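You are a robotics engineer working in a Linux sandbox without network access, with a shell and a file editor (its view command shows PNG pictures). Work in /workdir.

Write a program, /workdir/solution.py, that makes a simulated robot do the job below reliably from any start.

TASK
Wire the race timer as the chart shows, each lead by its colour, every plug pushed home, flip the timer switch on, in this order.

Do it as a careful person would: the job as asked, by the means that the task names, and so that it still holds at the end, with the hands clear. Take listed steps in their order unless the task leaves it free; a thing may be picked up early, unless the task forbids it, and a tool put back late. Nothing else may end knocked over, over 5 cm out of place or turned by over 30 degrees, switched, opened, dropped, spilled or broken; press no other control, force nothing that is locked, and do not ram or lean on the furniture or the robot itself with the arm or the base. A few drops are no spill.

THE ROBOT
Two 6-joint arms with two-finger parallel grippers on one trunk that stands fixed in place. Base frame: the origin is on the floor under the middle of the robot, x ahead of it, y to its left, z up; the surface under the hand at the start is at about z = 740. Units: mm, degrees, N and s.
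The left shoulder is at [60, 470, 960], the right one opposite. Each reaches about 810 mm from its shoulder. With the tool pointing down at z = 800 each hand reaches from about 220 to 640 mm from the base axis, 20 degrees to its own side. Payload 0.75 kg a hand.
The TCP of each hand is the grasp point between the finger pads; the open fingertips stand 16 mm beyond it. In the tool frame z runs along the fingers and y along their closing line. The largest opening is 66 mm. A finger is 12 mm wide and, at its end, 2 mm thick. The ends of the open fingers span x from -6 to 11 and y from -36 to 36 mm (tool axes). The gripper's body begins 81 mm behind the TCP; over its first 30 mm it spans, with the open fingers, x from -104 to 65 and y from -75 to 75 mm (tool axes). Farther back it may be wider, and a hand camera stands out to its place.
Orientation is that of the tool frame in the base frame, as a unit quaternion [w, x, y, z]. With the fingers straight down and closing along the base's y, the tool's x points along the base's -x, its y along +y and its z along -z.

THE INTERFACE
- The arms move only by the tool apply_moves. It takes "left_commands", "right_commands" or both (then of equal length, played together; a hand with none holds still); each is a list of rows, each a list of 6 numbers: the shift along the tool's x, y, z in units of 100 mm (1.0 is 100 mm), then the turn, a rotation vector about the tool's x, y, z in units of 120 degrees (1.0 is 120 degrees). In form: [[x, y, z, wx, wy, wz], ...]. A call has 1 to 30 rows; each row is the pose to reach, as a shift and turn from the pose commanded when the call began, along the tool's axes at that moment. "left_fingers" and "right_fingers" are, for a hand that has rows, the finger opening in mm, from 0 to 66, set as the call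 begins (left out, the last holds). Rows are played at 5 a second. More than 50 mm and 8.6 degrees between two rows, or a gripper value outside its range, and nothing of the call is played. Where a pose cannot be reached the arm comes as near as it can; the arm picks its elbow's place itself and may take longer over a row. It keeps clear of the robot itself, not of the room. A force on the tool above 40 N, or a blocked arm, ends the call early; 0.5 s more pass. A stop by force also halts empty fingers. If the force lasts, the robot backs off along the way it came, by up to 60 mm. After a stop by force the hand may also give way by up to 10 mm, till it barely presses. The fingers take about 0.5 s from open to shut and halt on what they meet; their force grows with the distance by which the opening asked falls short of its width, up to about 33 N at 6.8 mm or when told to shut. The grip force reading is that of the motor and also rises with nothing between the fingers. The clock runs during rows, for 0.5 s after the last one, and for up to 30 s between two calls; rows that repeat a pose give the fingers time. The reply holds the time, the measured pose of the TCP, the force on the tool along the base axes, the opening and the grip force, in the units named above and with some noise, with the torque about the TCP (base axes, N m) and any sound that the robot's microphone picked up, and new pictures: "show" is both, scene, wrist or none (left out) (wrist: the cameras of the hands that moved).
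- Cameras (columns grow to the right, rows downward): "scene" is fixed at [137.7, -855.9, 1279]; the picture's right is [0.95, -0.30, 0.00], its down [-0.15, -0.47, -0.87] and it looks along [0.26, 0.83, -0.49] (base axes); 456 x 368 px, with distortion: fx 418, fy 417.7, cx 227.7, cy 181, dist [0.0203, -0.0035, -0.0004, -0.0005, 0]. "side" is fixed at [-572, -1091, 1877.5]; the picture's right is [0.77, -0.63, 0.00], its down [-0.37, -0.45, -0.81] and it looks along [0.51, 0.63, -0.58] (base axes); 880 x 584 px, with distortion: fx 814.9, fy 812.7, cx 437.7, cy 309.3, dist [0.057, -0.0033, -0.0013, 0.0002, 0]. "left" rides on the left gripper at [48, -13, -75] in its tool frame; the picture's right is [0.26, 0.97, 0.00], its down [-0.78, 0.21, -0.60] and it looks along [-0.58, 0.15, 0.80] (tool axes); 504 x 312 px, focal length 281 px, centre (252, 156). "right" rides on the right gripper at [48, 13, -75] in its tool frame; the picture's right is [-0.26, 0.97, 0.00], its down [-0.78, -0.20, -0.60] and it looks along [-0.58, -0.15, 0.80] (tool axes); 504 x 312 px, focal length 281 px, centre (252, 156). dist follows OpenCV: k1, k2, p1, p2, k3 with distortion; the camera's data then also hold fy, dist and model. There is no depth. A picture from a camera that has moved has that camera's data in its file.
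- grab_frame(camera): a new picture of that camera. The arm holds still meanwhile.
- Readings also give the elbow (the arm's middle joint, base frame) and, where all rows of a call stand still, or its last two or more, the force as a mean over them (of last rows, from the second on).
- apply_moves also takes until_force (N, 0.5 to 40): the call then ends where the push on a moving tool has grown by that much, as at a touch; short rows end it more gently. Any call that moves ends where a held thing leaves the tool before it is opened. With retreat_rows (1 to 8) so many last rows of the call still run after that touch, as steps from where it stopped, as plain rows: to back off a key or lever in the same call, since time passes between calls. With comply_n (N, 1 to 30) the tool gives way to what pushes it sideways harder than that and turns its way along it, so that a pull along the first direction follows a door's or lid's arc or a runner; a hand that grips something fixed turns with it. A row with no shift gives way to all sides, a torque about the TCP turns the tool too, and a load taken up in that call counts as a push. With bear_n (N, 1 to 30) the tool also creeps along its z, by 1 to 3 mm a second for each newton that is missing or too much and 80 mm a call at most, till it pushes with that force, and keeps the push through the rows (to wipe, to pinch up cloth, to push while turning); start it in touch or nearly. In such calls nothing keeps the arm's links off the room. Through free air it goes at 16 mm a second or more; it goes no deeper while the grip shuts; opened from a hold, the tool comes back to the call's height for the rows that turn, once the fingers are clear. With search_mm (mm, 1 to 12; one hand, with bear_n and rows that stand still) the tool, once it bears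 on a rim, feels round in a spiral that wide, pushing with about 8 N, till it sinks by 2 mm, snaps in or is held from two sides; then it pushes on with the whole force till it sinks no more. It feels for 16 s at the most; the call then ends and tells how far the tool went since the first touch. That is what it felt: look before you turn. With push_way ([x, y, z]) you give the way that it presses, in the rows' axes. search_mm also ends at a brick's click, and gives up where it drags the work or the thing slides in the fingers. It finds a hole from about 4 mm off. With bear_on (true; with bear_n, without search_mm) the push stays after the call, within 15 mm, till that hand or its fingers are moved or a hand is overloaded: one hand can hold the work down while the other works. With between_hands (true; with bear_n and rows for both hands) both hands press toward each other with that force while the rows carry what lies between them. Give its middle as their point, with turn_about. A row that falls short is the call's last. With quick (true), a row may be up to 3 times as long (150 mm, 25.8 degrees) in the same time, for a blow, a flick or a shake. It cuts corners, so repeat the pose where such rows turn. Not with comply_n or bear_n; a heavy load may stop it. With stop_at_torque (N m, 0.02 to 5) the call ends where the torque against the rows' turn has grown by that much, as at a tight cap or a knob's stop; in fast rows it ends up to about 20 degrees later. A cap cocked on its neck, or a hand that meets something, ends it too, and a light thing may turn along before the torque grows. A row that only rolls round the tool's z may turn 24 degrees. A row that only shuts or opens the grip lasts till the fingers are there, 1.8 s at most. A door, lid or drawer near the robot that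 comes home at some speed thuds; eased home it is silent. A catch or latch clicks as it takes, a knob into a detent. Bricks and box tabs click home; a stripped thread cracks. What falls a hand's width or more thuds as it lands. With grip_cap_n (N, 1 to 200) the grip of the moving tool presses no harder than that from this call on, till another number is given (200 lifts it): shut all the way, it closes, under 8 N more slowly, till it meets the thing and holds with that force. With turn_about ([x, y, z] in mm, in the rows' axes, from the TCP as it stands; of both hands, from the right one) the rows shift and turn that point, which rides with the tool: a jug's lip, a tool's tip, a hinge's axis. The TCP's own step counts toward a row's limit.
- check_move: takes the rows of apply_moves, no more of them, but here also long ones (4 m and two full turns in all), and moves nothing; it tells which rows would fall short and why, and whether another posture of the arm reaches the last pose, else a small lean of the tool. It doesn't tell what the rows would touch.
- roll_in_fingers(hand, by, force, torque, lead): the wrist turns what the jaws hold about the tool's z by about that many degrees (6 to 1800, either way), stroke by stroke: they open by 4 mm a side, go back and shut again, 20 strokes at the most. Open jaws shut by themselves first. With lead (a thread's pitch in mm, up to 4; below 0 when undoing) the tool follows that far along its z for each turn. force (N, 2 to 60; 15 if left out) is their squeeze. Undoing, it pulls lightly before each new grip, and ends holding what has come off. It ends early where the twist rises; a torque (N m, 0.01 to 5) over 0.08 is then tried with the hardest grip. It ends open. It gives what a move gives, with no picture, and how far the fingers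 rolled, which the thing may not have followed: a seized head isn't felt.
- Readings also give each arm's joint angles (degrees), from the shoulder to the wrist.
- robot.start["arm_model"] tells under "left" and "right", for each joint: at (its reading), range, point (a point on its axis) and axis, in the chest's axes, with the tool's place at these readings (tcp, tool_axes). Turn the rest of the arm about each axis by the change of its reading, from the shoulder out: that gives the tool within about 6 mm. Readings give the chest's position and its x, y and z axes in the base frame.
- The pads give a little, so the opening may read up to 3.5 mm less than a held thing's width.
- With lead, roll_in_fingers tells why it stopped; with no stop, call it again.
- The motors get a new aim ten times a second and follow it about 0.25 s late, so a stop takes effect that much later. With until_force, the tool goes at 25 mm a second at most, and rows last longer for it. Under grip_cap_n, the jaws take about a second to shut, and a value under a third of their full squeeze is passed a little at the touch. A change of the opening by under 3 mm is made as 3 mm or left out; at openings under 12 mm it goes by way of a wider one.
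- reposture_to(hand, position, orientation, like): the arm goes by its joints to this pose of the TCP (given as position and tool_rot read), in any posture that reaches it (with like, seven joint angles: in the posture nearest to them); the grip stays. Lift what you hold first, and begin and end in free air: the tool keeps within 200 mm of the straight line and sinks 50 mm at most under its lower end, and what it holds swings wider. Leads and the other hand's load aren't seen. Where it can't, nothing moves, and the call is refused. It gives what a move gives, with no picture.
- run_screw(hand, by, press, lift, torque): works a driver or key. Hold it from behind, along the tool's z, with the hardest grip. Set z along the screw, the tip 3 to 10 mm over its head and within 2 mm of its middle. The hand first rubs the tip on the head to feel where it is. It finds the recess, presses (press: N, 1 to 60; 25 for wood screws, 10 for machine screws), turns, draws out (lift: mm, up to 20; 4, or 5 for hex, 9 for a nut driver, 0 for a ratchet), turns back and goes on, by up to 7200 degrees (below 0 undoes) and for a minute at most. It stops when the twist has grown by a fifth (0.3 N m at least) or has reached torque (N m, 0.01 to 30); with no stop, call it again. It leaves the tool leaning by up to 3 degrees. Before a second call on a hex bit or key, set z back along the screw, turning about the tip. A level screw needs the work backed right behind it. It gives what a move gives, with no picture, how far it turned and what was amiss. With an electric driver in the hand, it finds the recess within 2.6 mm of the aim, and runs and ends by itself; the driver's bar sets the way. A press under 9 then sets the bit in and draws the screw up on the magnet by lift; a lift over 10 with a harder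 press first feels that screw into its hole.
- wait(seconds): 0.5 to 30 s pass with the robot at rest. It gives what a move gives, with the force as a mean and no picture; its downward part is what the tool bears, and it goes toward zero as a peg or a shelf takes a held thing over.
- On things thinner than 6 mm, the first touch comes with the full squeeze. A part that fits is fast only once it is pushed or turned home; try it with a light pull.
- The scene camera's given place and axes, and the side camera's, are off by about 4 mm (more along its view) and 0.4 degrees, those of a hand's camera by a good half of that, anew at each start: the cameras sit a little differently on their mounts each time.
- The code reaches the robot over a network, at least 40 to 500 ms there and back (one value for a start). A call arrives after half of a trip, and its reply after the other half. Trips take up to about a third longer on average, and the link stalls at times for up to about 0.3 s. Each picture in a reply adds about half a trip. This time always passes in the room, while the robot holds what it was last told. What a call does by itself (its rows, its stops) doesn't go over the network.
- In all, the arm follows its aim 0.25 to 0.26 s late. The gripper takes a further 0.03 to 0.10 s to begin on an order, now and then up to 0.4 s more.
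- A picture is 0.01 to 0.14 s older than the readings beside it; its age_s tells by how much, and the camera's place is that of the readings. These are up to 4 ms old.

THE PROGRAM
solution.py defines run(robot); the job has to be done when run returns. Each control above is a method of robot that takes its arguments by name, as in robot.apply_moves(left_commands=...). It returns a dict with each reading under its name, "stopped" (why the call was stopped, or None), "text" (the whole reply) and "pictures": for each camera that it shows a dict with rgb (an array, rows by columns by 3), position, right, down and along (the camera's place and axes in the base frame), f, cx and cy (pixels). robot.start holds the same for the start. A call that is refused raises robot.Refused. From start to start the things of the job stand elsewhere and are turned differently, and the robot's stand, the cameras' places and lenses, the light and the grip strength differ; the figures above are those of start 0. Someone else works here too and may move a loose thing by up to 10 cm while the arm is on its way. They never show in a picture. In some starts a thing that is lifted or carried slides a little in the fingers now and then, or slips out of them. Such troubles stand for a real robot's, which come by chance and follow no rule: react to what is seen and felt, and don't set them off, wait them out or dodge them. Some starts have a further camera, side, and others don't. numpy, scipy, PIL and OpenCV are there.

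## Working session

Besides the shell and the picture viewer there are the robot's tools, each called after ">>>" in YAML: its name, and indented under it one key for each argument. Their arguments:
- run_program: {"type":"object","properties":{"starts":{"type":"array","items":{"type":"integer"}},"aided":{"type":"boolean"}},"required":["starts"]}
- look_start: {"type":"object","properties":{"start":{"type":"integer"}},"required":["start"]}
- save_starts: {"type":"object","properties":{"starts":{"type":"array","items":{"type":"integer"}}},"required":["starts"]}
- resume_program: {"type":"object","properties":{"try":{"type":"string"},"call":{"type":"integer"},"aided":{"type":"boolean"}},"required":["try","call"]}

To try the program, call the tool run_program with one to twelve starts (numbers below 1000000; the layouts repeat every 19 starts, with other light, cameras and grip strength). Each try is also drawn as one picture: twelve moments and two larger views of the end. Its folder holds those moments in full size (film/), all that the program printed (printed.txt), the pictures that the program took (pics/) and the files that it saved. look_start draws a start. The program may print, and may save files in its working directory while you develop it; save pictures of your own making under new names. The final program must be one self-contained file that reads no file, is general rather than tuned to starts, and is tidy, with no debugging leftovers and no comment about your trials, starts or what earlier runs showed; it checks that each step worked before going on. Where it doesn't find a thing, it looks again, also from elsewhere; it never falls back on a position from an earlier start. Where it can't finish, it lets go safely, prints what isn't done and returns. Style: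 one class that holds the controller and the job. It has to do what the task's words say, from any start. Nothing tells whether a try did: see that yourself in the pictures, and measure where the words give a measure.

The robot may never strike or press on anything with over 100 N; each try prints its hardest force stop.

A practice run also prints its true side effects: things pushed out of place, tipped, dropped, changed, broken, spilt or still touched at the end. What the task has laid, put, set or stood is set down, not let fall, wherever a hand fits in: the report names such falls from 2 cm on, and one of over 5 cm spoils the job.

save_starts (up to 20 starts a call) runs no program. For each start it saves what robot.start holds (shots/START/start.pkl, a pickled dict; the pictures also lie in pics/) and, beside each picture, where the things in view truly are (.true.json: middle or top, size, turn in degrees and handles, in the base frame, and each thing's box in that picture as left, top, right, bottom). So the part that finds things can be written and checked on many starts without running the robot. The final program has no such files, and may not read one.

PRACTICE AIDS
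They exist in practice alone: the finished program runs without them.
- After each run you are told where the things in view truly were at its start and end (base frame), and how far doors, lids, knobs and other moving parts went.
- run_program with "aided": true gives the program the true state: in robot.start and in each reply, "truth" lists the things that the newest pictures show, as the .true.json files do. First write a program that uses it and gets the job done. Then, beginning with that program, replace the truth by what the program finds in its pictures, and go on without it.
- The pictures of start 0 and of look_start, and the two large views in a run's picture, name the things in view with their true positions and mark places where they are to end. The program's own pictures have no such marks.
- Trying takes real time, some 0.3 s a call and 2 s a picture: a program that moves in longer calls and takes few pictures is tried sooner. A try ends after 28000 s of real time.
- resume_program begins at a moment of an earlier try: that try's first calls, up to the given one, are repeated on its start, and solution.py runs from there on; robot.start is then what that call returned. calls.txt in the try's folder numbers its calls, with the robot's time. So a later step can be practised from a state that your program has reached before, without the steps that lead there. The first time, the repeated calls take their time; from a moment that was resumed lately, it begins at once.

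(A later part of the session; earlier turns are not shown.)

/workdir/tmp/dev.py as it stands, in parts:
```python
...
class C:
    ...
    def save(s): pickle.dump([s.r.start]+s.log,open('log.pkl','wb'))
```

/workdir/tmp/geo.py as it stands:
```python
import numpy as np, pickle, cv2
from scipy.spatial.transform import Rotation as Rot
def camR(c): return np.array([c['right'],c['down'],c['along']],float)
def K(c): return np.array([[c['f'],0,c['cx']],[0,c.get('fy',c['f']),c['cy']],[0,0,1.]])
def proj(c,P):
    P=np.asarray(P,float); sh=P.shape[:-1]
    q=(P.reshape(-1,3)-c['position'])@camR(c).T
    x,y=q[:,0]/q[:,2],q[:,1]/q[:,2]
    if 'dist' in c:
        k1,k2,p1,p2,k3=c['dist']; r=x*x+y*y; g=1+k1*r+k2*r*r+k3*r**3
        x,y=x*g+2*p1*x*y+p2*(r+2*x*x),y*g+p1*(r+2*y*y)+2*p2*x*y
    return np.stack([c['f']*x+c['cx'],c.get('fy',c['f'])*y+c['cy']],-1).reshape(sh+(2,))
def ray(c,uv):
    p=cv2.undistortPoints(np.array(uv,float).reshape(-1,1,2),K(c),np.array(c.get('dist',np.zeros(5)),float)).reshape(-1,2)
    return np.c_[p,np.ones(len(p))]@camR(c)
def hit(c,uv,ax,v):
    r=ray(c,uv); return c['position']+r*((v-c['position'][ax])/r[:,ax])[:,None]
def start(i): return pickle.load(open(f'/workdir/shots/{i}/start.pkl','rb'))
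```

View /workdir/tmp/z.png

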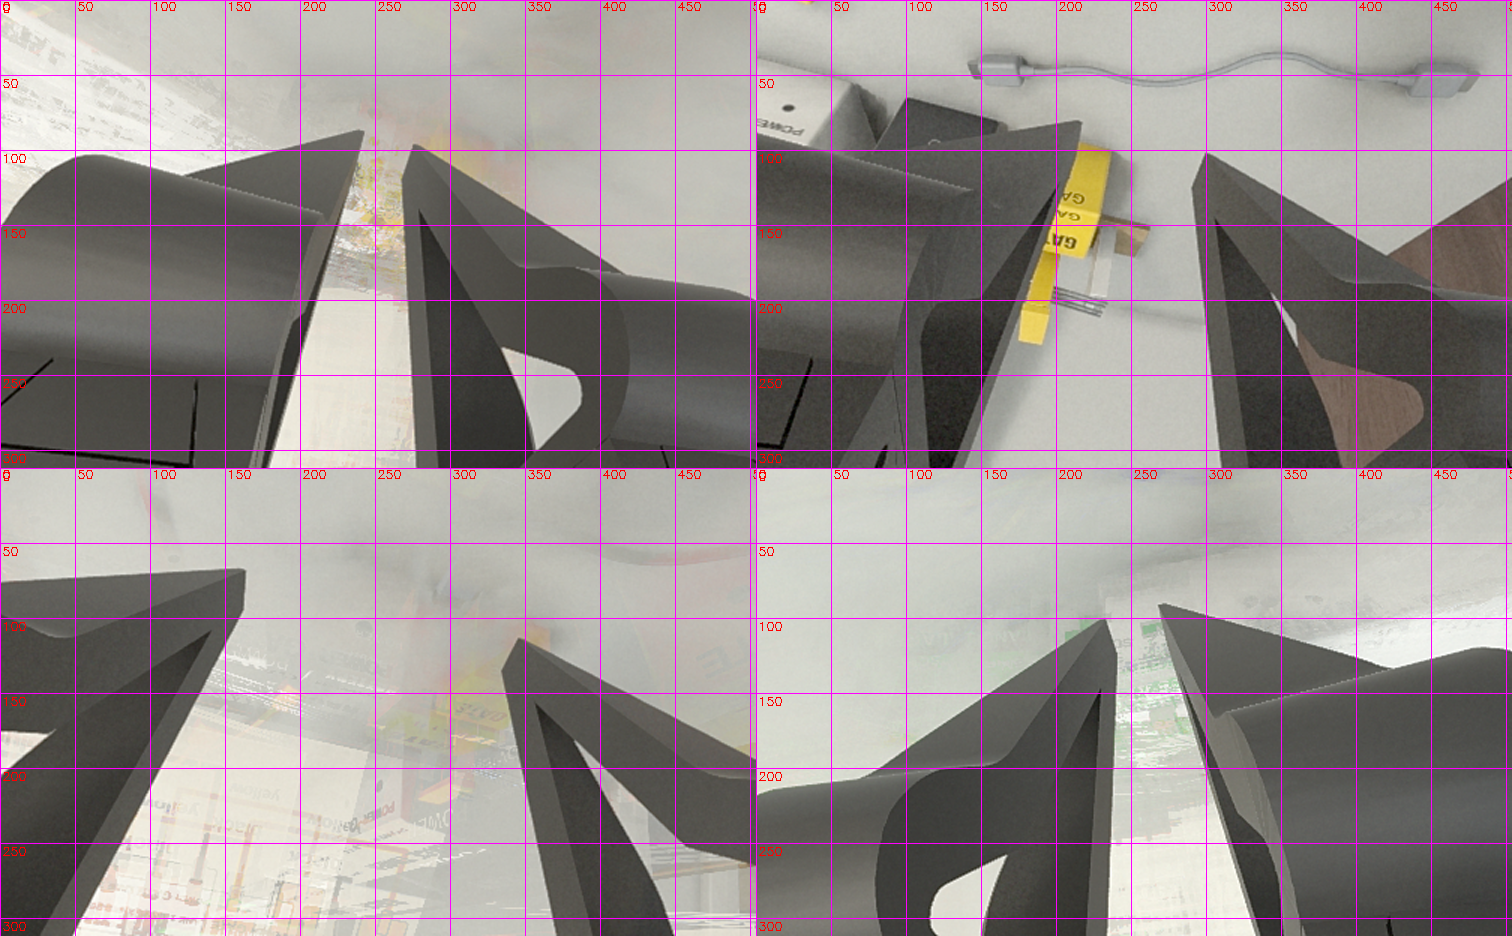

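```bash
cd /workdir; cat > tmp/a.py <<'E'
import sys; sys.path.insert(0,'tmp')
from geo import *
np.set_printoptions(precision=1,suppress=True)
c=dict(position=np.array([47.5,-13,-75.1]),right=[.256,.9667,0],down=[-.7754,.2053,-.597],along=[-.5773,.1528,.8021],f=281.4,cx=252,cy=156)
for w,l,r in ((11.8,[(241,86)],[(276,96),(268,118),(277,312)]),(29.8,[(216,80),(215,102),(130,312)],[(300,102),(290,125),(310,312)]),(66,[(163,67),(162,95),(30,312)],[(346,113),(334,135),(375,312)])):
    print(w,hit(c,l,1,-w/2),hit(c,r,1,w/2))
E
python3 tmp/a.py
cat > tmp/fit.py <<'E'
import numpy as np, cv2
from scipy.spatial.transform import Rotation as Rot
from scipy import ndimage
OUT={12:([(0,145),(50,101),(122,116),(241,86),(243,104),(178,312),(0,312)],[(276,96),(268,118),(277,312),(504,312),(504,200),(417,181)]),
30:([(0,88),(50,92),(92,101),(216,80),(215,102),(130,312),(0,312)],[(300,102),(290,125),(310,312),(504,312),(504,200),(470,194)]),
66:([(0,76),(50,74),(100,71),(163,67),(162,95),(30,312),(0,312)],[(346,113),(334,135),(375,312),(504,312),(504,192),(470,175)])}
def fmask(hand,w,grow=10):
    m=np.zeros((312,504),np.uint8); ws=sorted(OUT)
    for k in (0,1):
        P=np.array([OUT[x][k] for x in ws],float)
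        p=np.array([[np.interp(w,ws,P[:,i,j]) for j in (0,1)] for i in range(P.shape[1])])
        cv2.fillPoly(m,[np.round(p).astype(np.int32)],1)
    if hand=='right': m=m[:,::-1].copy()
    return cv2.dilate(m,cv2.getStructuringElement(cv2.MORPH_ELLIPSE,(2*grow+1,)*2))>0
def samp(im,uv):
    sh=uv.shape[:-1]; uv=uv.reshape(1,-1,2).astype(np.float32)
    n=uv.shape[1]; pad=(-n)%256
    uv=np.concatenate([uv,np.zeros((1,pad,2),np.float32)],1).reshape(-1,256,2)
    o=cv2.remap(im,uv,None,cv2.INTER_LINEAR,borderMode=cv2.BORDER_REPLICATE)
    return o.reshape((-1,)+im.shape[2:])[:n].reshape(sh+im.shape[2:])
class Cam:
    def __init__(s,c):
        s.p=np.array(c['position'],float); s.R=Rot.from_matrix(np.array([c['right'],c['down'],c['along']]).T).as_matrix()
        s.f=c['f']; s.fy=c.get('fy',s.f); s.c=np.array([c['cx'],c['cy']]); s.dist=c.get('dist'); s.rgb=c['rgb']
    def moved(s,x):
        import copy; o=copy.copy(s); o.p=s.p+x[:3]; o.R=Rot.from_rotvec(x[3:6],degrees=True).as_matrix()@s.R; return o
    def proj(s,P):
        q=(P-s.p)@s.R; z=np.maximum(q[...,2],1); x,y=q[...,0]/z,q[...,1]/z
        if s.dist is not None:
            k1,k2,p1,p2,k3=s.dist; r=np.minimum(x*x+y*y,2); g=1+k1*r+k2*r*r
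            x,y=x*g+2*p1*x*y+p2*(r+2*x*x),y*g+p1*(r+2*y*y)+2*p2*x*y
        return np.stack([s.f*x+s.c[0],s.fy*y+s.c[1]],-1)
E
```

```text
11.8 [[ 3.7 -5.9 30.5]] [[  9.    5.9  16.6]
 [ -0.6   5.9  17.6]
 [ -5.3   5.9 -49.8]]
29.8 [[ 18.6 -14.9  -5.6]
 [-16.6 -14.9  52. ]
 [ 33.6 -14.9 -69.2]] [[  8.9  14.9  16.8]
 [ -1.4  14.9  17.8]
 [ -9.7  14.9 -46.9]]
66 [[  9.6 -33.   15.9]
 [ -1.4 -33.   17.6]
 [ -1.3 -33.  -56.1]] [[  8.9  33.   17.4]
 [ -1.3  33.   17.8]
 [-12.3  33.  -43.7]]
```

```bash
cd /workdir; cat >> tmp/fit.py <<'E'
# boxes: y centre, width, height, depth
BOX=np.array([(305,60,66,70),(210,60,66,70),(35,210,66,70),(-140,90,66,70),(-255,90,66,70)],float)
SOCK=np.array([305,210,115,75,35,-5,-45,-140,-235,-275.]); SZ=36.; KIND='jbbjjjuujj'; RAD=2.
def box_edges(lo,hi,r,eye,step):
    """sample points on visible rounded edges: P, tangent, silhouette flag, descr"""
    out=[]
    for a in range(3):
        b,c=(a+1)%3,(a+2)%3
        for sb in (-1,1):
            for sc in (-1,1):
                n=max(2,int((hi[a]-lo[a]-4*r)/step)); t=(np.arange(n)+.5)/n
                P=np.zeros((n,3)); P[:,a]=lo[a]+2*r+t*(hi[a]-lo[a]-4*r)
                P[:,b]=hi[b]-r if sb>0 else lo[b]+r; P[:,c]=hi[c]-r if sc>0 else lo[c]+r
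                v=eye-P[0]; vb,vc=sb*v[b]>r,sc*v[c]>r
                if not(vb or vc): continue
                nn=np.zeros(3)
                if vb and vc: nn[b],nn[c]=sb,sc
                elif vb: nn[b],nn[c]=-sb*sc*v[c],sc*sb*v[b]
                else: nn[b],nn[c]=sb*sc*v[c],-sc*sb*v[b]
                nn/=np.linalg.norm(nn); T=np.zeros((n,3)); T[:,a]=1
                S=np.zeros((n,3)); S[:,b]=sb; S[:,c]=sc
                out.append((P+r*nn,T,np.full(n,not(vb and vc)),S,np.tile(nn,(n,1))))
    return [np.concatenate(x) for x in zip(*out)]
def hidden(P,eye,lo,hi):
    d=P-eye; d=np.where(np.abs(d)<1e-9,1e-9,d); t1=(lo-eye)/d; t2=(hi-eye)/d
    a=np.minimum(t1,t2).max(1); b=np.maximum(t1,t2).min(1)
    return (a<b)&(a<1)&(b>0)
def model(eye,step=4):
    los=[np.array([0,y-w/2,0]) for y,w,h,d in BOX]; his=[np.array([d,y+w/2,h]) for y,w,h,d in BOX]
    out=[]
    for i in range(5):
        e=box_edges(los[i],his[i],RAD,eye,step); ok=np.ones(len(e[0]),bool)
        for j in range(5):
            if j!=i: ok&=~hidden(e[0],eye,los[j],his[j])
        out.append([x[ok] for x in e]+[np.full(ok.sum(),i)])
    return [np.concatenate(x) for x in zip(*out)]
def prep(rgb):
    return cv2.GaussianBlur(np.sqrt(rgb.astype(np.float32)+4)*16,(0,0),0.7)
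def free(mask,uv,m=3):
    H,W=mask.shape; u=np.round(uv).astype(int)
    ok=(u[...,0]>=m)&(u[...,0]<W-m)&(u[...,1]>=m)&(u[...,1]<H-m)
    return ok&~mask[np.clip(u[...,1],0,H-1),np.clip(u[...,0],0,W-1)]
def normals(cam,P,T):
    u=cam.proj(P); t=cam.proj(P+T*.5)-u; t/=np.linalg.norm(t,axis=1)[:,None]+1e-9
    return u,np.c_[-t[:,1],t[:,0]]
def coarse(cam,O,mask,rng=36):
    im=cv2.GaussianBlur(prep(cam.rgb),(0,0),1.0)
    gx=cv2.Sobel(im,-1,1,0)/8; gy=cv2.Sobel(im,-1,0,1)/8
    maps=[]
    for k in range(12):
        a=k*np.pi/12; g=np.linalg.norm(gx*np.cos(a)+gy*np.sin(a),axis=2); o=np.linalg.norm(gy*np.cos(a)-gx*np.sin(a),axis=2)
        e=np.clip(np.minimum(g-1.5*o,12)/12,0,1); e[mask]=0
        maps.append(cv2.GaussianBlur(cv2.dilate(e,np.ones((3,3),np.uint8)),(0,0),1.5))
    maps=np.array(maps); P,T,sil,S,N,B=model(cam.p-O,8); P=P+O
    u,n=normals(cam,P,T); k=np.round(np.arctan2(n[:,1],n[:,0])/np.pi*12).astype(int)%12
    keep=(((P-cam.p)@cam.R[:,2])>30)&(np.abs(u-cam.c)<cam.c+50).all(1); P,k=P[keep],k[keep]
    g=np.arange(-7,7.1,.5); W=np.array(np.meshgrid(g,g,np.arange(-4.5,4.6,1.5))).reshape(3,-1).T
    Rs=Rot.from_rotvec(W,degrees=True).as_matrix(); q0=(P-cam.p)@cam.R
    best=[]
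    for sh in ((0,0,0),(0,0,8),(0,0,-8)):
        q=np.einsum('pi,nij->npj',q0-sh,Rs); uv=np.round(q[...,:2]/q[...,2:]*cam.f+cam.c).astype(int)
        ok=(uv[...,0]>=0)&(uv[...,0]<504)&(uv[...,1]>=0)&(uv[...,1]<312)
        sc=(maps[k[None],np.clip(uv[...,1],0,311),np.clip(uv[...,0],0,503)]*ok).sum(1)
        i=sc.argmax(); best.append((sc[i],np.r_[cam.R@sh,cam.R@W[i]]))
    return max(best,key=lambda b:b[0])[1]
def find_edges(im,mask,u,n,rng):
    s=np.arange(-rng-1,rng+1.01,.5); t=np.c_[n[:,1],-n[:,0]]
    pr=sum(samp(im,u[:,None]+n[:,None]*s[None,:,None]+t[:,None]*o) for o in (-1.5,0,1.5))/3
    g=np.linalg.norm(pr[:,2:]-pr[:,:-2],axis=2); s=s[1:-1]
    w=np.minimum(g,25+0.2*g)*np.exp(-.5*(s/rng)**2)
    w[:,1:-1]*=(g[:,1:-1]>=g[:,2:])&(g[:,1:-1]>=g[:,:-2]); w[:,0]=w[:,-1]=0
    i=np.clip(w.argmax(1),1,len(s)-2); r=np.arange(len(u)); a,b,c=g[r,i-1],g[r,i],g[r,i+1]
    d=s[i]+.25*np.clip((a-c)/np.minimum(a-2*b+c,-1e-6),-1,1)
    return d,b,(w[r,i]>2.5)&free(mask,u+n*d[:,None])
def find_sock(cam,O,mask,i,rng):
    c=O+[0,SOCK[i],SZ]; v=cam.p-c
    if -v[0]/np.linalg.norm(v)<.3 or np.linalg.norm(v)>330 or -v@cam.R[:,2]<30: return
    a,b={'j':(2,2),'b':(2.9,2.9),'u':(7,2.7)}[KIND[i]]
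    if not free(mask,cam.proj(c+np.array([[0,a,b],[0,-a,b],[0,a,-b],[0,-a,-b]]))).all(): return
    k=4; ny,nz=int((a+2.5)*k),int((b+2.5)*k); m=int(rng*k)
    Y,Z=np.meshgrid(np.arange(-ny-m,ny+m+1)/k,np.arange(-nz-m,nz+m+1)/k)
    g=samp(cam.rgb.astype(np.float32).mean(2),cam.proj(c+np.stack([0*Y,Y,Z],-1)))
    y,z=Y[m:-m,m:-m],Z[m:-m,m:-m]
    d=np.maximum(abs(y)-a,abs(z)-b) if KIND[i]=='u' else np.hypot(y,z)-a
    T=((d>0)&(d<.8)) if i==1 else d>0
    T=cv2.GaussianBlur(T.astype(np.float32),(0,0),k*np.linalg.norm(v)/cam.f*.8)
    s=cv2.matchTemplate(g,T,cv2.TM_CCOEFF_NORMED); _,q,_,(x,y)=cv2.minMaxLoc(s)
    if q<.7 or not(0<x<2*m and 0<y<2*m): return
    pk=lambda a,b,c:.5*(a-c)/min(a-2*b+c,-1e-9)
    return cam.proj(c+np.array([0,x+pk(*s[y,x-1:x+2])-m,y+pk(*s[y-1:y+2,x])-m])/k)
def refine(cam0,O,mask,x,prior=(8,4)):
    im=prep(cam0.rgb); pw=1/np.repeat(prior,3)
    for rng in (7,5,3,2,2):
        cam=cam0.moved(x); P,T,sil,S,N,B=model(cam.p-O); P=P+O
        u,n=normals(cam,P,T); ok=free(mask,u)&(((P-cam.p)@cam.R[:,2])>30)
        P,u,n,sil,S,N,B=[a[ok] for a in (P,u,n,sil,S,N,B)]
        d,g,ok=find_edges(im,mask,u,n,rng); P,u,n,sil,S,N,B,d,g=[a[ok] for a in (P,u,n,sil,S,N,B,d,g)]
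        tgt=u+n*d[:,None]; w=np.where(sil,1,.6)*np.minimum(1,g/10)*np.where(S[:,2]<0,.6,1)
        so=[(i,find_sock(cam,O,mask,i,rng*.7+.5)) for i in range(10)]; so=[s for s in so if s[1] is not None]
        SP=np.array([O+[0,SOCK[i],SZ] for i,_ in so]).reshape(-1,3); SU=np.array([s for _,s in so]).reshape(-1,2)
        def res(x):
            c=cam0.moved(x); return np.r_[((c.proj(P)-tgt)*n).sum(1),(c.proj(SP)-SU).ravel()]
        W=np.r_[w,np.full(2*len(so),5.)]
        for it in range(4):
            r=res(x); J=np.array([(res(x+e*1e-3)-r)/1e-3 for e in np.eye(6)]).T
            ww=W**2/(1+(r/(rng*.3))**2)
            H=J.T@(J*ww[:,None])+np.diag(pw**2); x=x-np.linalg.solve(H,J.T@(ww*r)+pw**2*x)
    r=res(x)
    return x,dict(P=P,tgt=tgt,n=n,w=w,S=S,N=N,B=B,sil=sil,so=so,H=H,inl=(abs(r[:len(P)])<1).mean() if len(P) else 0,rs=r[len(P):])
E
cat > tmp/b.py <<'E'
import sys; sys.path.insert(0,'tmp')
from fit import *; import pickle
from PIL import Image
np.set_printoptions(precision=1,suppress=True)
res=[];out=[]
for s,O in ((0,(480,0,740)),(1,(530,-50,740)),(7,(480,-100,740))):
  L=pickle.load(open(f'runs/003_start{s}/log.pkl','rb')); O=np.array(O,float)
  if s==0: L+=pickle.load(open('runs/002_start0/log.pkl','rb'))
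  for k,r in enumerate(L):
    for h in ('left','right'):
      if h not in r['pictures']: continue
      cam=Cam(r['pictures'][h]); m=fmask(h,r[h+'_gripper_width'])
      x,i=refine(cam,O,m,coarse(cam,O,m))
      res.append((s,k,h,O,cam,x,i,r[h+'_joint angles']))
      if s==1: print(s,k,h,x,len(i['P']),'%.2f'%i['inl'],i['rs'])
      if s==1 and k in (3,8,26,28,30,12):
        im=cam.rgb.copy(); c=cam.moved(x)
        for u in c.proj(model(c.p-O)[0]+O): cv2.circle(im,tuple(np.round(u).astype(int)),1,(255,0,255),-1)
        out.append(im)
pickle.dump(res,open('tmp/res.pkl','wb'))
Image.fromarray(np.vstack([np.hstack(out[:3]),np.hstack(out[3:])])).save('tmp/z.png')
E
time python3 tmp/b.py
```

```text
Traceback (most recent call last):
  File "/workdir/tmp/b.py", line 13, in <module>
    x,i=refine(cam,O,m,coarse(cam,O,m))
        ~~~~~~^^^^^^^^^^^^^^^^^^^^^^^^^
  File "/workdir/tmp/fit.py", line 129, in refine
    d,g,ok=find_edges(im,mask,u,n,rng); P,u,n,sil,S,N,B,d,g=[a[ok] for a in (P,u,n,sil,S,N,B,d,g)]
           ~~~~~~~~~~^^^^^^^^^^^^^^^^^
  File "/workdir/tmp/fit.py", line 100, in find_edges
    pr=sum(samp(im,u[:,None]+n[:,None]*s[None,:,None]+t[:,None]*o) for o in (-1.5,0,1.5))/3
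       ~~~^^^^^^^^^^^^^^^^^^^^^^^^^^^^^^^^^^^^^^^^^^^^^^^^^^^^^^^^^^^^^^^^^^^^^^^^^^^^^^^
  File "/workdir/tmp/fit.py", line 100, in <genexpr>
    pr=sum(samp(im,u[:,None]+n[:,None]*s[None,:,None]+t[:,None]*o) for o in (-1.5,0,1.5))/3
           ~~~~^^^^^^^^^^^^^^^^^^^^^^^^^^^^^^^^^^^^^^^^^^^^^^^^^^^
  File "/workdir/tmp/fit.py", line 19, in samp
    o=cv2.remap(im,uv,None,cv2.INTER_LINEAR,borderMode=cv2.BORDER_REPLICATE)
cv2.error: OpenCV(4.12.0) /io/opencv/modules/imgproc/src/imgwarp.cpp:1703: error: (-215:Assertion failed) !_map1.empty() in function 'remap'


real	1m11.692s
user	1m7.170s
sys	0m3.764s
```

View /workdir/tmp/z.png

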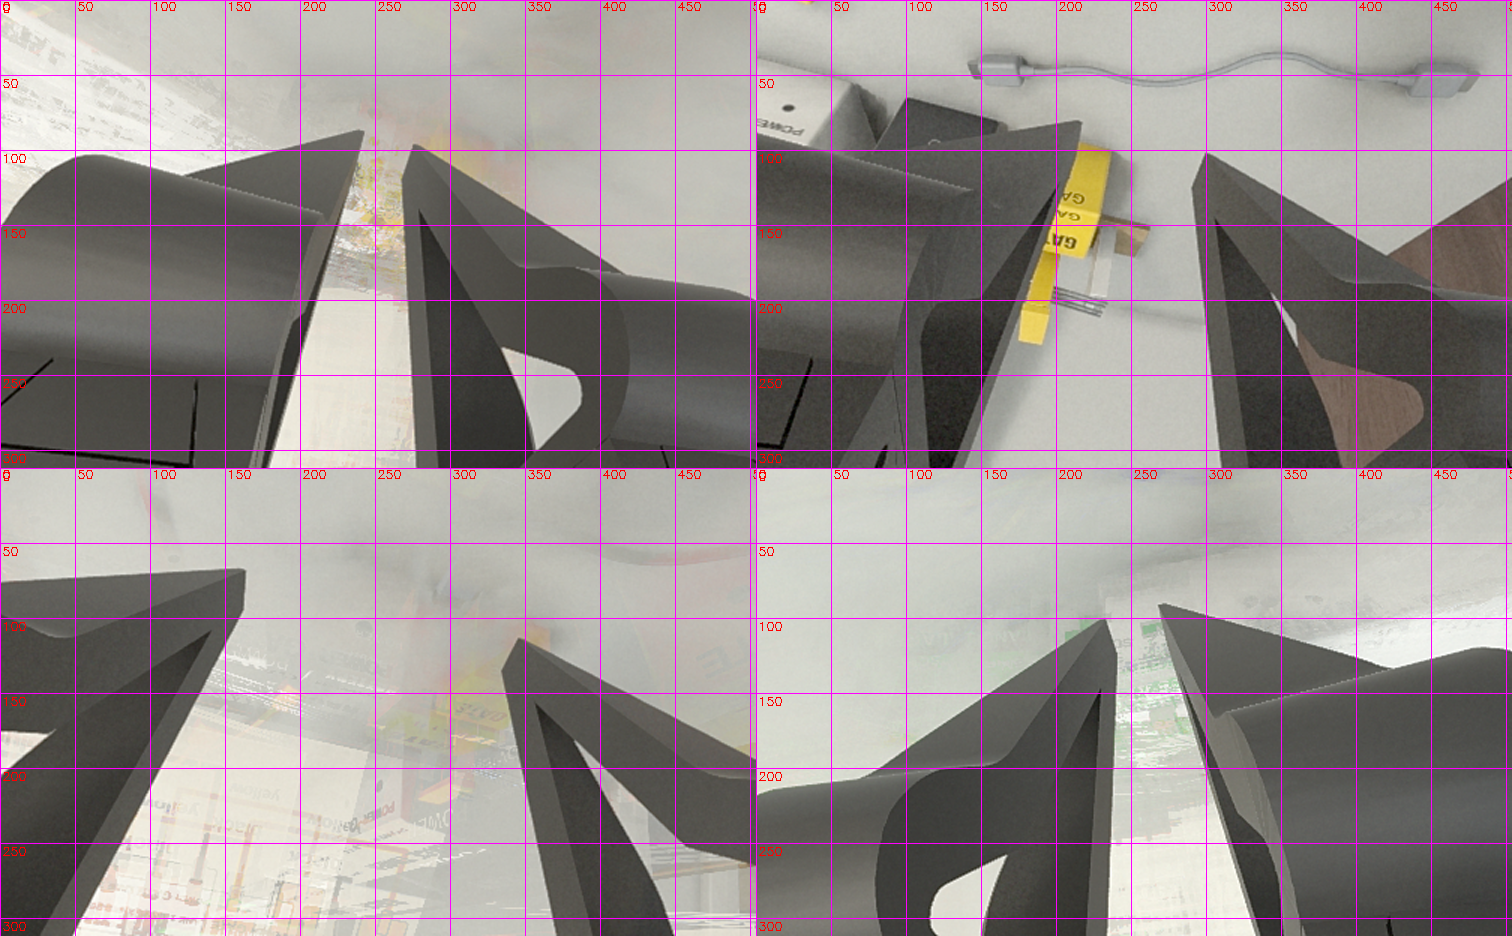

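```bash
cd /workdir; python3 - <<'E'
s=open('tmp/fit.py').read()
s=s.replace("n=uv.shape[1]; pad=(-n)%256","n=uv.shape[1]; pad=256-n%256")
s=s.replace("g=np.arange(-7,7.1,.5)","g=np.arange(-7,7.1,.7)").replace("q=np.einsum('pi,nij->npj',q0-sh,Rs)","q=(q0-sh).astype(np.float32)@Rs.astype(np.float32)")
open('tmp/fit.py','w').write(s)
E
export OMP_NUM_THREADS=1 OPENBLAS_NUM_THREADS=1; time python3 tmp/b.py | cut -c1-150 | awk 'NR%2==0'
```

```text
1 0 right [11.3 -0.5 -5.1 -1.5 -1.4  3.8] 382 0.77 []
1 1 right [ 3.3 -3.2  0.9  2.5 -1.3  3.5] 59 0.93 []
1 3 left [ -7.    0.1 -13.5  -0.3  -3.6  -1.5] 154 0.86 [-0.  -0.1]
1 5 left [-0.4 18.1 10.3 -1.9  2.  -4.9] 87 0.53 [-0. -0.]
1 7 left [  7.    9.8 -13.1  -3.4  -1.1  -3.3] 68 0.82 [ 0.1 -0. ]
1 9 left [ -3.2  -4.8 -12.5   0.3  -2.8  -0.9] 107 0.66 [-0.1 -0.1]
1 11 left [-4.  -4.7 -2.7  0.1 -0.2 -0.6] 99 0.87 []
1 13 left [-5.9 -4.4 -8.7  0.3 -2.6 -0.6] 87 0.90 [ 0.  -0.1  0.1 -0.  -0.1  0.1]
1 15 left [-8.2 -8.5  4.2  2.7  0.4 -0.6] 75 0.79 []
1 17 left [ -5.7  -3.  -11.5  -0.   -2.4  -1.1] 236 0.61 [ 0.  -0.  -0.  -0.   0.   0.  -0.  -0.1  0.  -0.1]
1 19 left [-7.5 15.7 -4.7 -3.  -2.3 -3.4] 109 0.73 []
1 21 left [-2.6 15.7 -6.2 -1.8 -1.4 -3.7] 108 0.52 [-0.  -0.1]
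1 23 right [ -1.3   2.5 -17.8  -3.4  -4.9   5.6] 156 0.73 [-0.   0.1  0.1  0.   0.1 -0.1 -0.1 -0.2]
1 25 right [ -2.4   2.7 -14.5  -3.4  -4.1   5.1] 245 0.67 [-0.  -0.1 -0.   0.   0.1 -0.   0.1  0.  -0.1  0. ]
1 27 right [ -0.6   1.  -14.5  -3.1  -3.4   5.3] 150 0.80 [ 0.   0.1  0.  -0.1 -0.  -0.2]
1 29 right [ -2.6  -0.4 -19.   -3.   -4.8   5.5] 214 0.65 [-0.   0.   0.1  0.1  0.1 -0.  -0.1  0.   0.1 -0.1]
1 31 right [ -3.8   1.3 -16.6  -3.1  -4.5   4.9] 203 0.75 [-0.1  0.   0.1 -0.   0.1  0.   0.2 -0.1 -0.2 -0.1]
1 33 right [  1.6   2.7 -12.3  -3.7  -3.4   6.2] 141 0.70 [ 0.   0.2  0.  -0.7]
1 35 right [ -0.2   1.7 -14.   -3.3  -3.3   5.5] 106 0.83 [ 0.   0.1 -0.1 -0.2]
1 37 right [ -4.8  -8.9 -19.8  -1.6  -4.6   6.8] 124 0.72 [-0.1 -0.1]
1 39 right [  5.7  -4.3 -25.4  -2.7  -4.7   7.5] 119 0.68 [-0.1 -0.1]
1 41 right [ 2.1 -7.9 -8.1 -0.3 -2.3  7.3] 110 0.79 []
1 43 right [ 3.2  3.3  1.5  3.9 -1.3  4.9] 90 0.80 []
real	2m0.213s
user	1m52.887s
sys	0m4.710s
```

```bash
cd /workdir; cat > tmp/ba.py <<'E'
import sys; sys.path.insert(0,'tmp')
import fit; from fit import *; import pickle
np.set_printoptions(precision=2,suppress=True,linewidth=170)
res=pickle.load(open('tmp/res.pkl','rb'))
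res=[list(r) for r in res if len(r[6]['P'])>90 and len(r[6]['so'])>=1 and r[6]['inl']>.55]
print(len(res))
# params: 5x(y,w,h,d,xfront) , 10 sock y, sock z, rad, f, k1, floor
for rnd in range(5):
    Hs=np.zeros((40,40)); gs=np.zeros(40); tot=[]
    for r in res:
        s,k,h,O,cam0,x,i,q=r
        x,i=refine(cam0,O,fmask(h,12 if k<44 and not(k>=22 and h=='left') else 66 if k>=44 else 30),x,prior=(30,10)); r[5]=x; r[6]=i
        P,tgt,n,S,B,N=i['P'],i['tgt'],i['n'],i['S'],i['B'],i['N']; so=i['so']
        SI=np.array([a for a,_ in so],int); SU=np.array([a for _,a in so]).reshape(-1,2)
        def f(x,t):
            c=cam0.moved(x); c.f=c.fy=c.f+t[37]; c.dist=[t[38]/100,0,0,0,0]
            b=t[:25].reshape(5,5)[B]
            Q=P+np.c_[np.where(S[:,0]>0,b[:,3],0),b[:,0]+S[:,1]*b[:,1]/2,np.where(S[:,2]>0,b[:,2],np.where(S[:,2]<0,t[39],0))]+t[36]*(N-S)
            SP=O+np.c_[0*SI,fit.SOCK[SI]+t[25+SI],0*SI+fit.SZ+t[35]]
            return np.r_[((c.proj(Q)-tgt)*n).sum(1),(c.proj(SP)-SU).ravel()]
        t=np.zeros(40); r0=f(x,t); W=np.r_[i['w'],np.full(2*len(so),5.)]**2/(1+(r0/.8)**2)
        Jx=np.array([(f(x+e*1e-3,t)-r0)/1e-3 for e in np.eye(6)]).T; Jt=np.array([(f(x,t+e*1e-3)-r0)/1e-3 for e in np.eye(40)]).T
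        A=Jx.T@(Jx*W[:,None])+np.eye(6)*1e-3; C=Jx.T@(Jt*W[:,None])
        Hs+=Jt.T@(Jt*W[:,None])-C.T@np.linalg.solve(A,C); gs+=Jt.T@(W*r0)-C.T@np.linalg.solve(A,Jx.T@(W*r0)); tot.append(i['inl'])
    pr=np.full(40,.1); pr[27:32]=1e6; pr[39]=1e6; pr[37:39]=1e6
    t=-np.linalg.solve(Hs+np.diag(pr),gs)
    fit.BOX+=t[:25].reshape(5,5)[:,:4]; fit.SOCK+=t[25:35]; fit.SZ+=t[35]; fit.RAD+=t[36]
    pr[37:39]=1e-2; t2=-np.linalg.solve(Hs+np.diag(pr),gs)
    print(np.mean(tot),fit.BOX.ravel(),fit.SOCK,fit.SZ,fit.RAD,'f,k1',t2[37:39])
E
export OMP_NUM_THREADS=1 OPENBLAS_NUM_THREADS=1; time python3 tmp/ba.py
```

```text
99
0.7551274953889825 [ 304.76   59.83   66.52   70.56  209.97   61.24   66.6    69.52   34.95  209.89   66.84   70.46 -139.78   90.17   66.6    69.68 -255.29   90.03   66.66   70.31] [ 304.84  209.96  115.     75.     35.     -5.    -45.   -139.86 -235.65 -275.38] 36.6676297665584 2.498417067604903 f,k1 [-0.05  0.03]
0.7664652707718701 [ 304.65   59.8    66.94   70.53  210.06   62.56   67.1    69.21   34.96  209.86   67.51   70.52 -139.58   90.22   67.05   69.23 -255.67   89.98   67.18   70.53] [ 304.84  209.96  115.     75.     35.     -5.    -45.   -139.74 -236.44 -275.83] 37.21162217497866 2.883938322229335 f,k1 [-0.61 -0.01]
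0.7736369249552428 [ 304.28   59.74   67.21   70.52  210.11   63.89   67.54   68.99   34.94  209.87   68.05   70.4  -139.45   90.25   67.45   69.01 -256.15   89.86   67.61   70.63] [ 304.56  209.82  115.     75.     35.     -5.    -45.   -139.67 -237.13 -276.37] 37.656002342477734 3.284894641601724 f,k1 [-1.38 -0.01]
0.7899206558762674 [ 304.01   59.62   67.33   70.52  210.18   65.06   67.75   68.86   34.95  209.8    68.33   70.06 -139.24   89.99   67.62   68.63 -256.46   89.4    67.74   70.32] [ 304.36  209.71  115.     75.     35.     -5.    -45.   -139.48 -237.66 -276.72] 37.90853069623812 3.40358564602453 f,k1 [-1.37 -0.02]
0.798654730948287 [ 303.83   59.48   67.38   70.55  210.27   66.27   67.83   68.93   34.95  209.78   68.52   69.63 -139.12   89.78   67.72   68.32 -256.84   88.98   67.82   69.87] [ 304.23  209.7   115.     75.     35.     -5.    -45.   -139.41 -237.99 -277.05] 38.11640825595319 3.465194801933863 f,k1 [-1.34 -0.  ]
real	1m3.993s
user	1m2.647s
sys	0m1.208s
```

View /workdir/tmp/z.png

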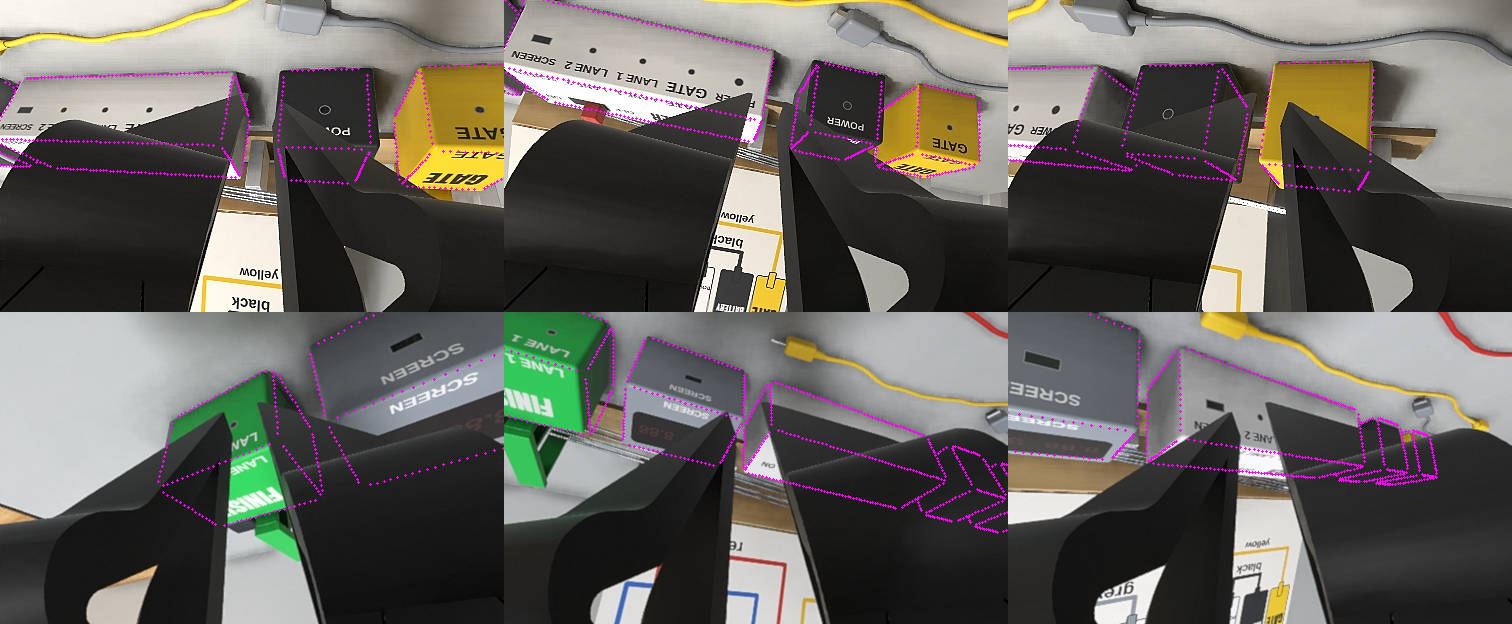

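```bash
cd /workdir; python3 - <<'E'
s=open('tmp/fit.py').read()
s=s.replace("BOX=np.array([(305,60,66,70),(210,60,66,70),(35,210,66,70),(-140,90,66,70),(-255,90,66,70)],float)","BOX=np.array([(303,60,68,70),(212,70,68,70),(35,210,68,70),(-139,90,68,70),(-258,88,68,70)],float)")
s=s.replace("SOCK=np.array([305,210,115,75,35,-5,-45,-140,-235,-275.]); SZ=36.; KIND='jbbjjjuujj'; RAD=2.","SOCK=np.array([303,210,115,75,35,-5,-45,-139,-238,-278.]); SZ=38.; KIND='jbbjjjuujj'; RAD=3.")
open('tmp/fit.py','w').write(s)
s=open('tmp/ba.py').read()
s=s.replace("range(5):\n    Hs","range(10):\n    Hs").replace("    print(np.mean(tot)","    if rnd%3==0: print(np.mean(tot)")
s+="""
pickle.dump(res,open('tmp/res2.pkl','wb'))
import collections
D=collections.defaultdict(list)
for s,k,h,O,cam0,x,i,q in res:
    c=cam0.moved(x); d=((i['tgt']-c.proj(i['P']))*i['n']).sum(1); o=((c.proj(i['P']+i['N']*.1)-c.proj(i['P']))*i['n']).sum(1)*10
    for b,S,sil,dd,oo in zip(i['B'],i['S'],i['sil'],d,o):
        if sil and abs(oo)>.5: D[(b,tuple(int(v) for v in S),'sil')].append(dd/oo)
for k in sorted(D):
    if len(D[k])>80: print(k[0],k[1],len(D[k]),np.round(np.percentile(D[k],[25,50,75]),2))
"""
open('tmp/ba.py','w').write(s)
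E
export OMP_NUM_THREADS=1 OPENBLAS_NUM_THREADS=1; time python3 tmp/ba.py
```

```text
99
0.8012175394111479 [ 303.37   59.89   68.14   69.53  211.77   70.78   68.23   68.81   34.96  210.08   68.45   69.79 -139.11   89.78   68.19   70.05 -258.     88.27   68.12   70.17] [ 303.59  209.96  115.     75.     35.     -5.    -45.   -139.27 -238.53 -278.05] 38.27864176409692 3.367886114652003 f,k1 [-1.46 -0.02]
0.8227721357691546 [ 303.93   60.01   68.22   70.17  211.27   71.77   68.56   68.71   34.9   210.16   69.09   69.44 -139.25   89.73   68.36   69.61 -258.14   88.7    68.46   70.28] [ 304.38  209.82  115.     75.     35.     -5.    -45.   -139.43 -238.77 -278.19] 38.72487405405177 3.922129931990241 f,k1 [-1.15  0.04]
0.8229443293090272 [ 304.2    60.14   68.32   70.49  210.74   71.13   68.55   69.55   34.89  210.23   69.28   69.52 -139.29   89.84   68.4    69.38 -258.28   88.86   68.62   70.31] [ 304.56  209.85  115.     75.     35.     -5.    -45.   -139.48 -238.86 -278.31] 38.88147801920052 4.123161188993852 f,k1 [-1.3   0.05]
0.8404438092126677 [ 304.11   60.16   68.27   70.12  209.83   69.4    68.2    70.1    34.87  210.18   69.27   69.37 -139.28   89.8    68.33   69.19 -258.29   88.84   68.63   70.3 ] [ 304.5   209.83  115.     75.     35.     -5.    -45.   -139.48 -238.86 -278.32] 38.89453060917296 4.093781645854571 f,k1 [-1.38  0.06]
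0 (-1, 0, -1) 398 [-0.1   0.1   0.35]
0 (-1, 1, 0) 282 [-0.21  0.01  0.17]
0 (0, -1, -1) 324 [-0.17  0.01  0.16]
0 (1, -1, 0) 93 [-0.3  -0.1   0.09]
1 (-1, -1, 0) 160 [-0.31 -0.16 -0.03]
1 (-1, 0, -1) 581 [0.03 0.12 0.2 ]
1 (-1, 1, 0) 280 [-0.44 -0.23  0.01]
1 (0, -1, -1) 239 [0.25 0.45 0.59]
1 (0, 1, -1) 83 [-0.35 -0.03  0.13]
1 (1, 0, 1) 100 [-0.22 -0.13  0.01]
2 (-1, -1, 0) 214 [-0.18  0.01  0.19]
2 (-1, 0, -1) 2704 [-0.39 -0.14  0.01]
2 (-1, 1, 0) 181 [-0.09  0.05  0.2 ]
2 (0, -1, -1) 271 [-0.31 -0.09  0.18]
2 (0, -1, 1) 120 [-0.74 -0.45 -0.28]
2 (0, 1, -1) 259 [0.1  0.33 0.57]
2 (0, 1, 1) 111 [-0.4  -0.28 -0.12]
2 (1, 0, 1) 393 [-0.18 -0.03  0.1 ]
3 (-1, -1, 0) 317 [-0.48 -0.01  0.36]
3 (-1, 0, -1) 972 [0.03 0.18 0.37]
3 (-1, 1, 0) 260 [-0.33 -0.06  0.11]
3 (0, -1, -1) 82 [-0.46 -0.18  0.16]
3 (0, -1, 1) 121 [-0.16  0.04  0.3 ]
3 (0, 1, -1) 164 [-0.06  0.17  0.39]
3 (1, 0, 1) 184 [-0.41 -0.15  0.09]
4 (-1, -1, 0) 349 [-0.18  0.    0.19]
4 (-1, 0, -1) 782 [-0.15 -0.02  0.08]
4 (0, -1, 1) 140 [-0.6  -0.23  0.06]
4 (0, 1, -1) 274 [-0.21  0.14  0.43]
4 (1, 0, 1) 187 [-0.24 -0.    0.38]
4 (1, 1, 0) 88 [-0.22 -0.02  0.14]
real	2m33.465s
user	2m29.691s
sys	0m2.990s
```

```bash
cd /workdir; cat > tmp/kin.py <<'E'
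import numpy as np
from scipy.spatial.transform import Rotation as Rot
class Kin:
    def __init__(s,m,chest):
        j=[0,1,3,4,5,6]
        s.at=np.array(m['at'])[j]; s.pt=np.array(m['point'])[j]+chest; s.ax=np.array(m['axis'])[j]; s.ax/=np.linalg.norm(s.ax,axis=1)[:,None]
        s.tcp=np.array(m['tcp'])+chest; s.R=Rot.from_matrix(np.array(m['tool_axes']).T).as_matrix(); s.rng=np.array(m['range'])[j]
    def fk(s,q):
        R=np.eye(3); t=np.zeros(3); pts=[];axs=[]
        Q=Rot.from_rotvec(s.ax*(q-s.at)[:,None],degrees=True).as_matrix()
        for i in range(6):
            pts.append(R@s.pt[i]+t); axs.append(R@s.ax[i])
            t=t+R@(s.pt[i]-Q[i]@s.pt[i]); R=R@Q[i]
        return R@s.tcp+t,R@s.R,np.array(pts),np.array(axs)
    def tau(s,q):
        p,R,pts,axs=s.fk(q)
        ms=[(1,(pts[1]+pts[2])/2,.8),(2,(pts[2]+pts[4])/2,.8),(5,p-R[:,2]*120+R[:,0]*3,.9)]
        return np.array([sum(np.cross(c-pts[i],[0,0,-9.81*m])@axs[i]/1000 for k,c,m in ms if k>=i) for i in range(6)])
E
cat > tmp/c.py <<'E'
import sys; sys.path.insert(0,'tmp')
from fit import *; from kin import *; import pickle
np.set_printoptions(precision=2,suppress=True,linewidth=170)
res=pickle.load(open('tmp/res2.pkl','rb'))
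for st in (0,1,7):
  L=pickle.load(open(f'runs/003_start{st}/log.pkl','rb'))
  for hand in ('left','right'):
    K=Kin(L[0]['arm_model'][hand],np.array([0,0,960.]))
    rows=[r for r in res if r[0]==st and r[2]==hand and r[6]['inl']>.7]
    D=[]
    for s,k,h,O,cam0,x,i,q in rows:
        q=np.array(q)[[0,1,3,4,5,6]]; p,R,pts,axs=K.fk(q)
        J=np.r_[np.cross(axs,cam0.p-pts).T*np.pi/180,axs.T]; M=np.kron(np.eye(2),R)
        tau=K.tau(q); S=np.linalg.inv(i['H'])*.5+np.diag([.3,.3,.3,.1,.1,.1])**2
        qp=np.array(L[max(k-1,0)][hand+'_joint angles'])[[0,1,3,4,5,6]] if k<44 else q
        D.append((x,J,M,tau,np.linalg.cholesky(np.linalg.inv(S)).T,q,np.sign(q-qp)))
        if k<44: e=p-L[k][hand+'_position']
    out=[]
    for name,feat in (('off',lambda J,M,t,d:[(J,2),(M,[2]*3+[.3]*3)]),('sag',lambda J,M,t,d:[(J,2),(M,[2]*3+[.3]*3),(J*t,1)]),('play',lambda J,M,t,d:[(J,2),(M,[2]*3+[.3]*3),(J*t,1),(J*np.tanh(t/.03),1)]),('dir',lambda J,M,t,d:[(J,2),(M,[2]*3+[.3]*3),(J*t,1),(J*np.tanh(t/.03),1),(J*d,1)])):
        A=[np.hstack([f*np.array(w) for f,w in feat(J,M,t,d)]) for x,J,M,t,W,q,d in D]
        wt=np.ones(len(D))
        for it in range(5):
            H=sum(w*(d[4]@a).T@(d[4]@a) for a,d,w in zip(A,D,wt))+np.eye(A[0].shape[1]); th=np.linalg.solve(H,sum(w*(d[4]@a).T@(d[4]@d[0]) for a,d,w in zip(A,D,wt)))
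            chi=np.array([np.linalg.norm(d[4]@(d[0]-a@th)) for a,d in zip(A,D)]); wt=1/(1+(chi/5)**2)
        E=np.array([d[0]-a@th for a,d in zip(A,D)])
        print(st,hand,len(D),name,'chi %.1f'%np.median(chi),np.median(abs(E),0))
        if name=='dir': print('   ',th[:6]*2,th[6:9]*2,th[12:18],th[18:24],th[24:])
    print('  fk err',e, 'mean x',np.mean([d[0] for d in D],0),'tau',np.mean([d[3] for d in D],0))
E
python3 tmp/c.py
```

```text
0 left 21 off chi 3.4 [0.61 0.43 1.1  0.17 0.39 0.08]
0 left 21 sag chi 3.5 [0.54 0.69 0.98 0.19 0.32 0.08]
0 left 21 play chi 3.4 [0.48 0.65 0.91 0.22 0.3  0.11]
0 left 21 dir chi 3.5 [0.4  0.55 0.65 0.14 0.26 0.11]
    [ 1.19 -1.36  1.01 -1.84 -1.87  3.45] [3.56 0.08 4.06] [ 0.    0.11 -0.02  0.11 -0.22  0.01] [ 0.   -0.34  0.25  0.06 -0.16  0.29] [-0.03 -0.04 -0.03  0.05 -0.15  0.05]
  fk err [-0.03  0.26 -0.09] mean x [-7.54 -4.98 -3.6  -1.18 -2.31  0.63] tau [ 0.    6.17  3.14  0.15  0.02 -0.  ]
0 right 20 off chi 3.7 [1.13 0.44 1.34 0.11 0.39 0.05]
0 right 20 sag chi 2.8 [0.82 0.25 1.05 0.12 0.29 0.08]
0 right 20 play chi 2.8 [0.82 0.25 1.05 0.12 0.29 0.07]
0 right 20 dir chi 2.7 [0.81 0.23 1.   0.12 0.3  0.07]
    [-0.97  1.35 -1.33  2.27  1.01 -0.87] [ 1.26 -4.9   4.85] [ 0.   -0.17  0.29 -0.23  0.71 -0.  ] [ 0.    0.34 -0.33  0.5  -0.04 -0.15] [ 0.   -0.01  0.01  0.03  0.04  0.02]
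  fk err [-0.63  0.24 -0.5 ] mean x [ 4.93 -7.33 -6.79  0.69  0.29 -1.98] tau [0.   6.96 3.3  0.18 0.04 0.  ]
1 left 13 off chi 2.5 [0.71 0.43 0.69 0.1  0.36 0.06]
1 left 13 sag chi 2.4 [0.75 0.47 0.76 0.11 0.37 0.06]
1 left 13 play chi 2.5 [0.75 0.46 0.77 0.1  0.37 0.06]
1 left 13 dir chi 2.2 [0.7  0.52 0.78 0.08 0.37 0.05]
    [ 0.54 -0.04 -0.34 -1.29 -0.49  0.12] [ 3.15 -0.37  4.31] [ 0.   -0.02  0.17  0.57 -0.21 -0.  ] [ 0.   -0.01 -0.08  0.28  0.   -0.05] [ 0.01 -0.01  0.03  0.04 -0.04  0.02]
  fk err [ 0.04 -0.84  0.49] mean x [-4.44 -3.69 -5.4   0.03 -1.88 -1.03] tau [0.   7.55 3.41 0.18 0.07 0.  ]
1 right 14 off chi 3.9 [1.28 0.38 1.53 0.13 0.69 0.1 ]
1 right 14 sag chi 3.7 [1.17 0.29 1.57 0.16 0.67 0.08]
1 right 14 play chi 3.7 [1.11 0.3  1.57 0.18 0.63 0.06]
1 right 14 dir chi 3.5 [1.09 0.37 1.58 0.17 0.61 0.06]
    [ 0.94  0.38 -0.62 -3.57 -0.09 -2.91] [2.43 3.58 8.06] [ 0.   -0.05  0.23  0.84 -0.77  0.01] [ 0.    0.1  -0.15  0.37  0.1   0.25] [-0.04 -0.01  0.01 -0.04 -0.06 -0.08]
  fk err [ 0.01 -0.44 -0.15] mean x [ -0.72   2.53 -10.3   -3.18  -3.46   5.33] tau [ 0.    6.25  3.21  0.13  0.08 -0.  ]
7 left 11 off chi 2.2 [0.45 0.37 0.39 0.09 0.25 0.07]
7 left 11 sag chi 1.9 [0.37 0.47 0.44 0.09 0.2  0.09]
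7 left 11 play chi 1.9 [0.37 0.48 0.4  0.11 0.2  0.1 ]
7 left 11 dir chi 1.8 [0.32 0.43 0.44 0.11 0.21 0.09]
    [ 0.3   0.52 -0.83 -1.48  0.18 -2.87] [2.28 1.15 4.76] [ 0.   -0.09  0.34  0.63 -0.54 -0.  ] [ 0.    0.13 -0.21  0.21  0.01 -0.02] [ 0.01  0.03  0.04  0.04 -0.04  0.01]
  fk err [-0.04 -0.43  0.08] mean x [-0.34  3.8  -6.53  2.22 -1.87 -3.34] tau [ 0.    7.01  3.27  0.21  0.05 -0.  ]
7 right 15 off chi 2.5 [0.84 0.53 0.77 0.06 0.32 0.09]
7 right 15 sag chi 2.3 [0.91 0.63 0.78 0.06 0.3  0.05]
7 right 15 play chi 2.3 [0.92 0.62 0.77 0.06 0.3  0.05]
7 right 15 dir chi 2.5 [0.95 0.58 0.74 0.07 0.32 0.05]
    [ 0.22 -0.47  0.16  0.38 -1.1  -2.52] [5.55 1.15 1.3 ] [ 0.   -0.01  0.08  0.95  0.54 -0.  ] [ 0.   -0.12  0.04  0.07  0.01 -0.12] [ 0.01  0.01 -0.01  0.01 -0.02 -0.  ]
  fk err [-0.12 -0.07 -0.12] mean x [-7.65  1.68 -2.66  0.12 -1.59  2.47] tau [ 0.    5.38  3.09  0.13  0.09 -0.  ]
```

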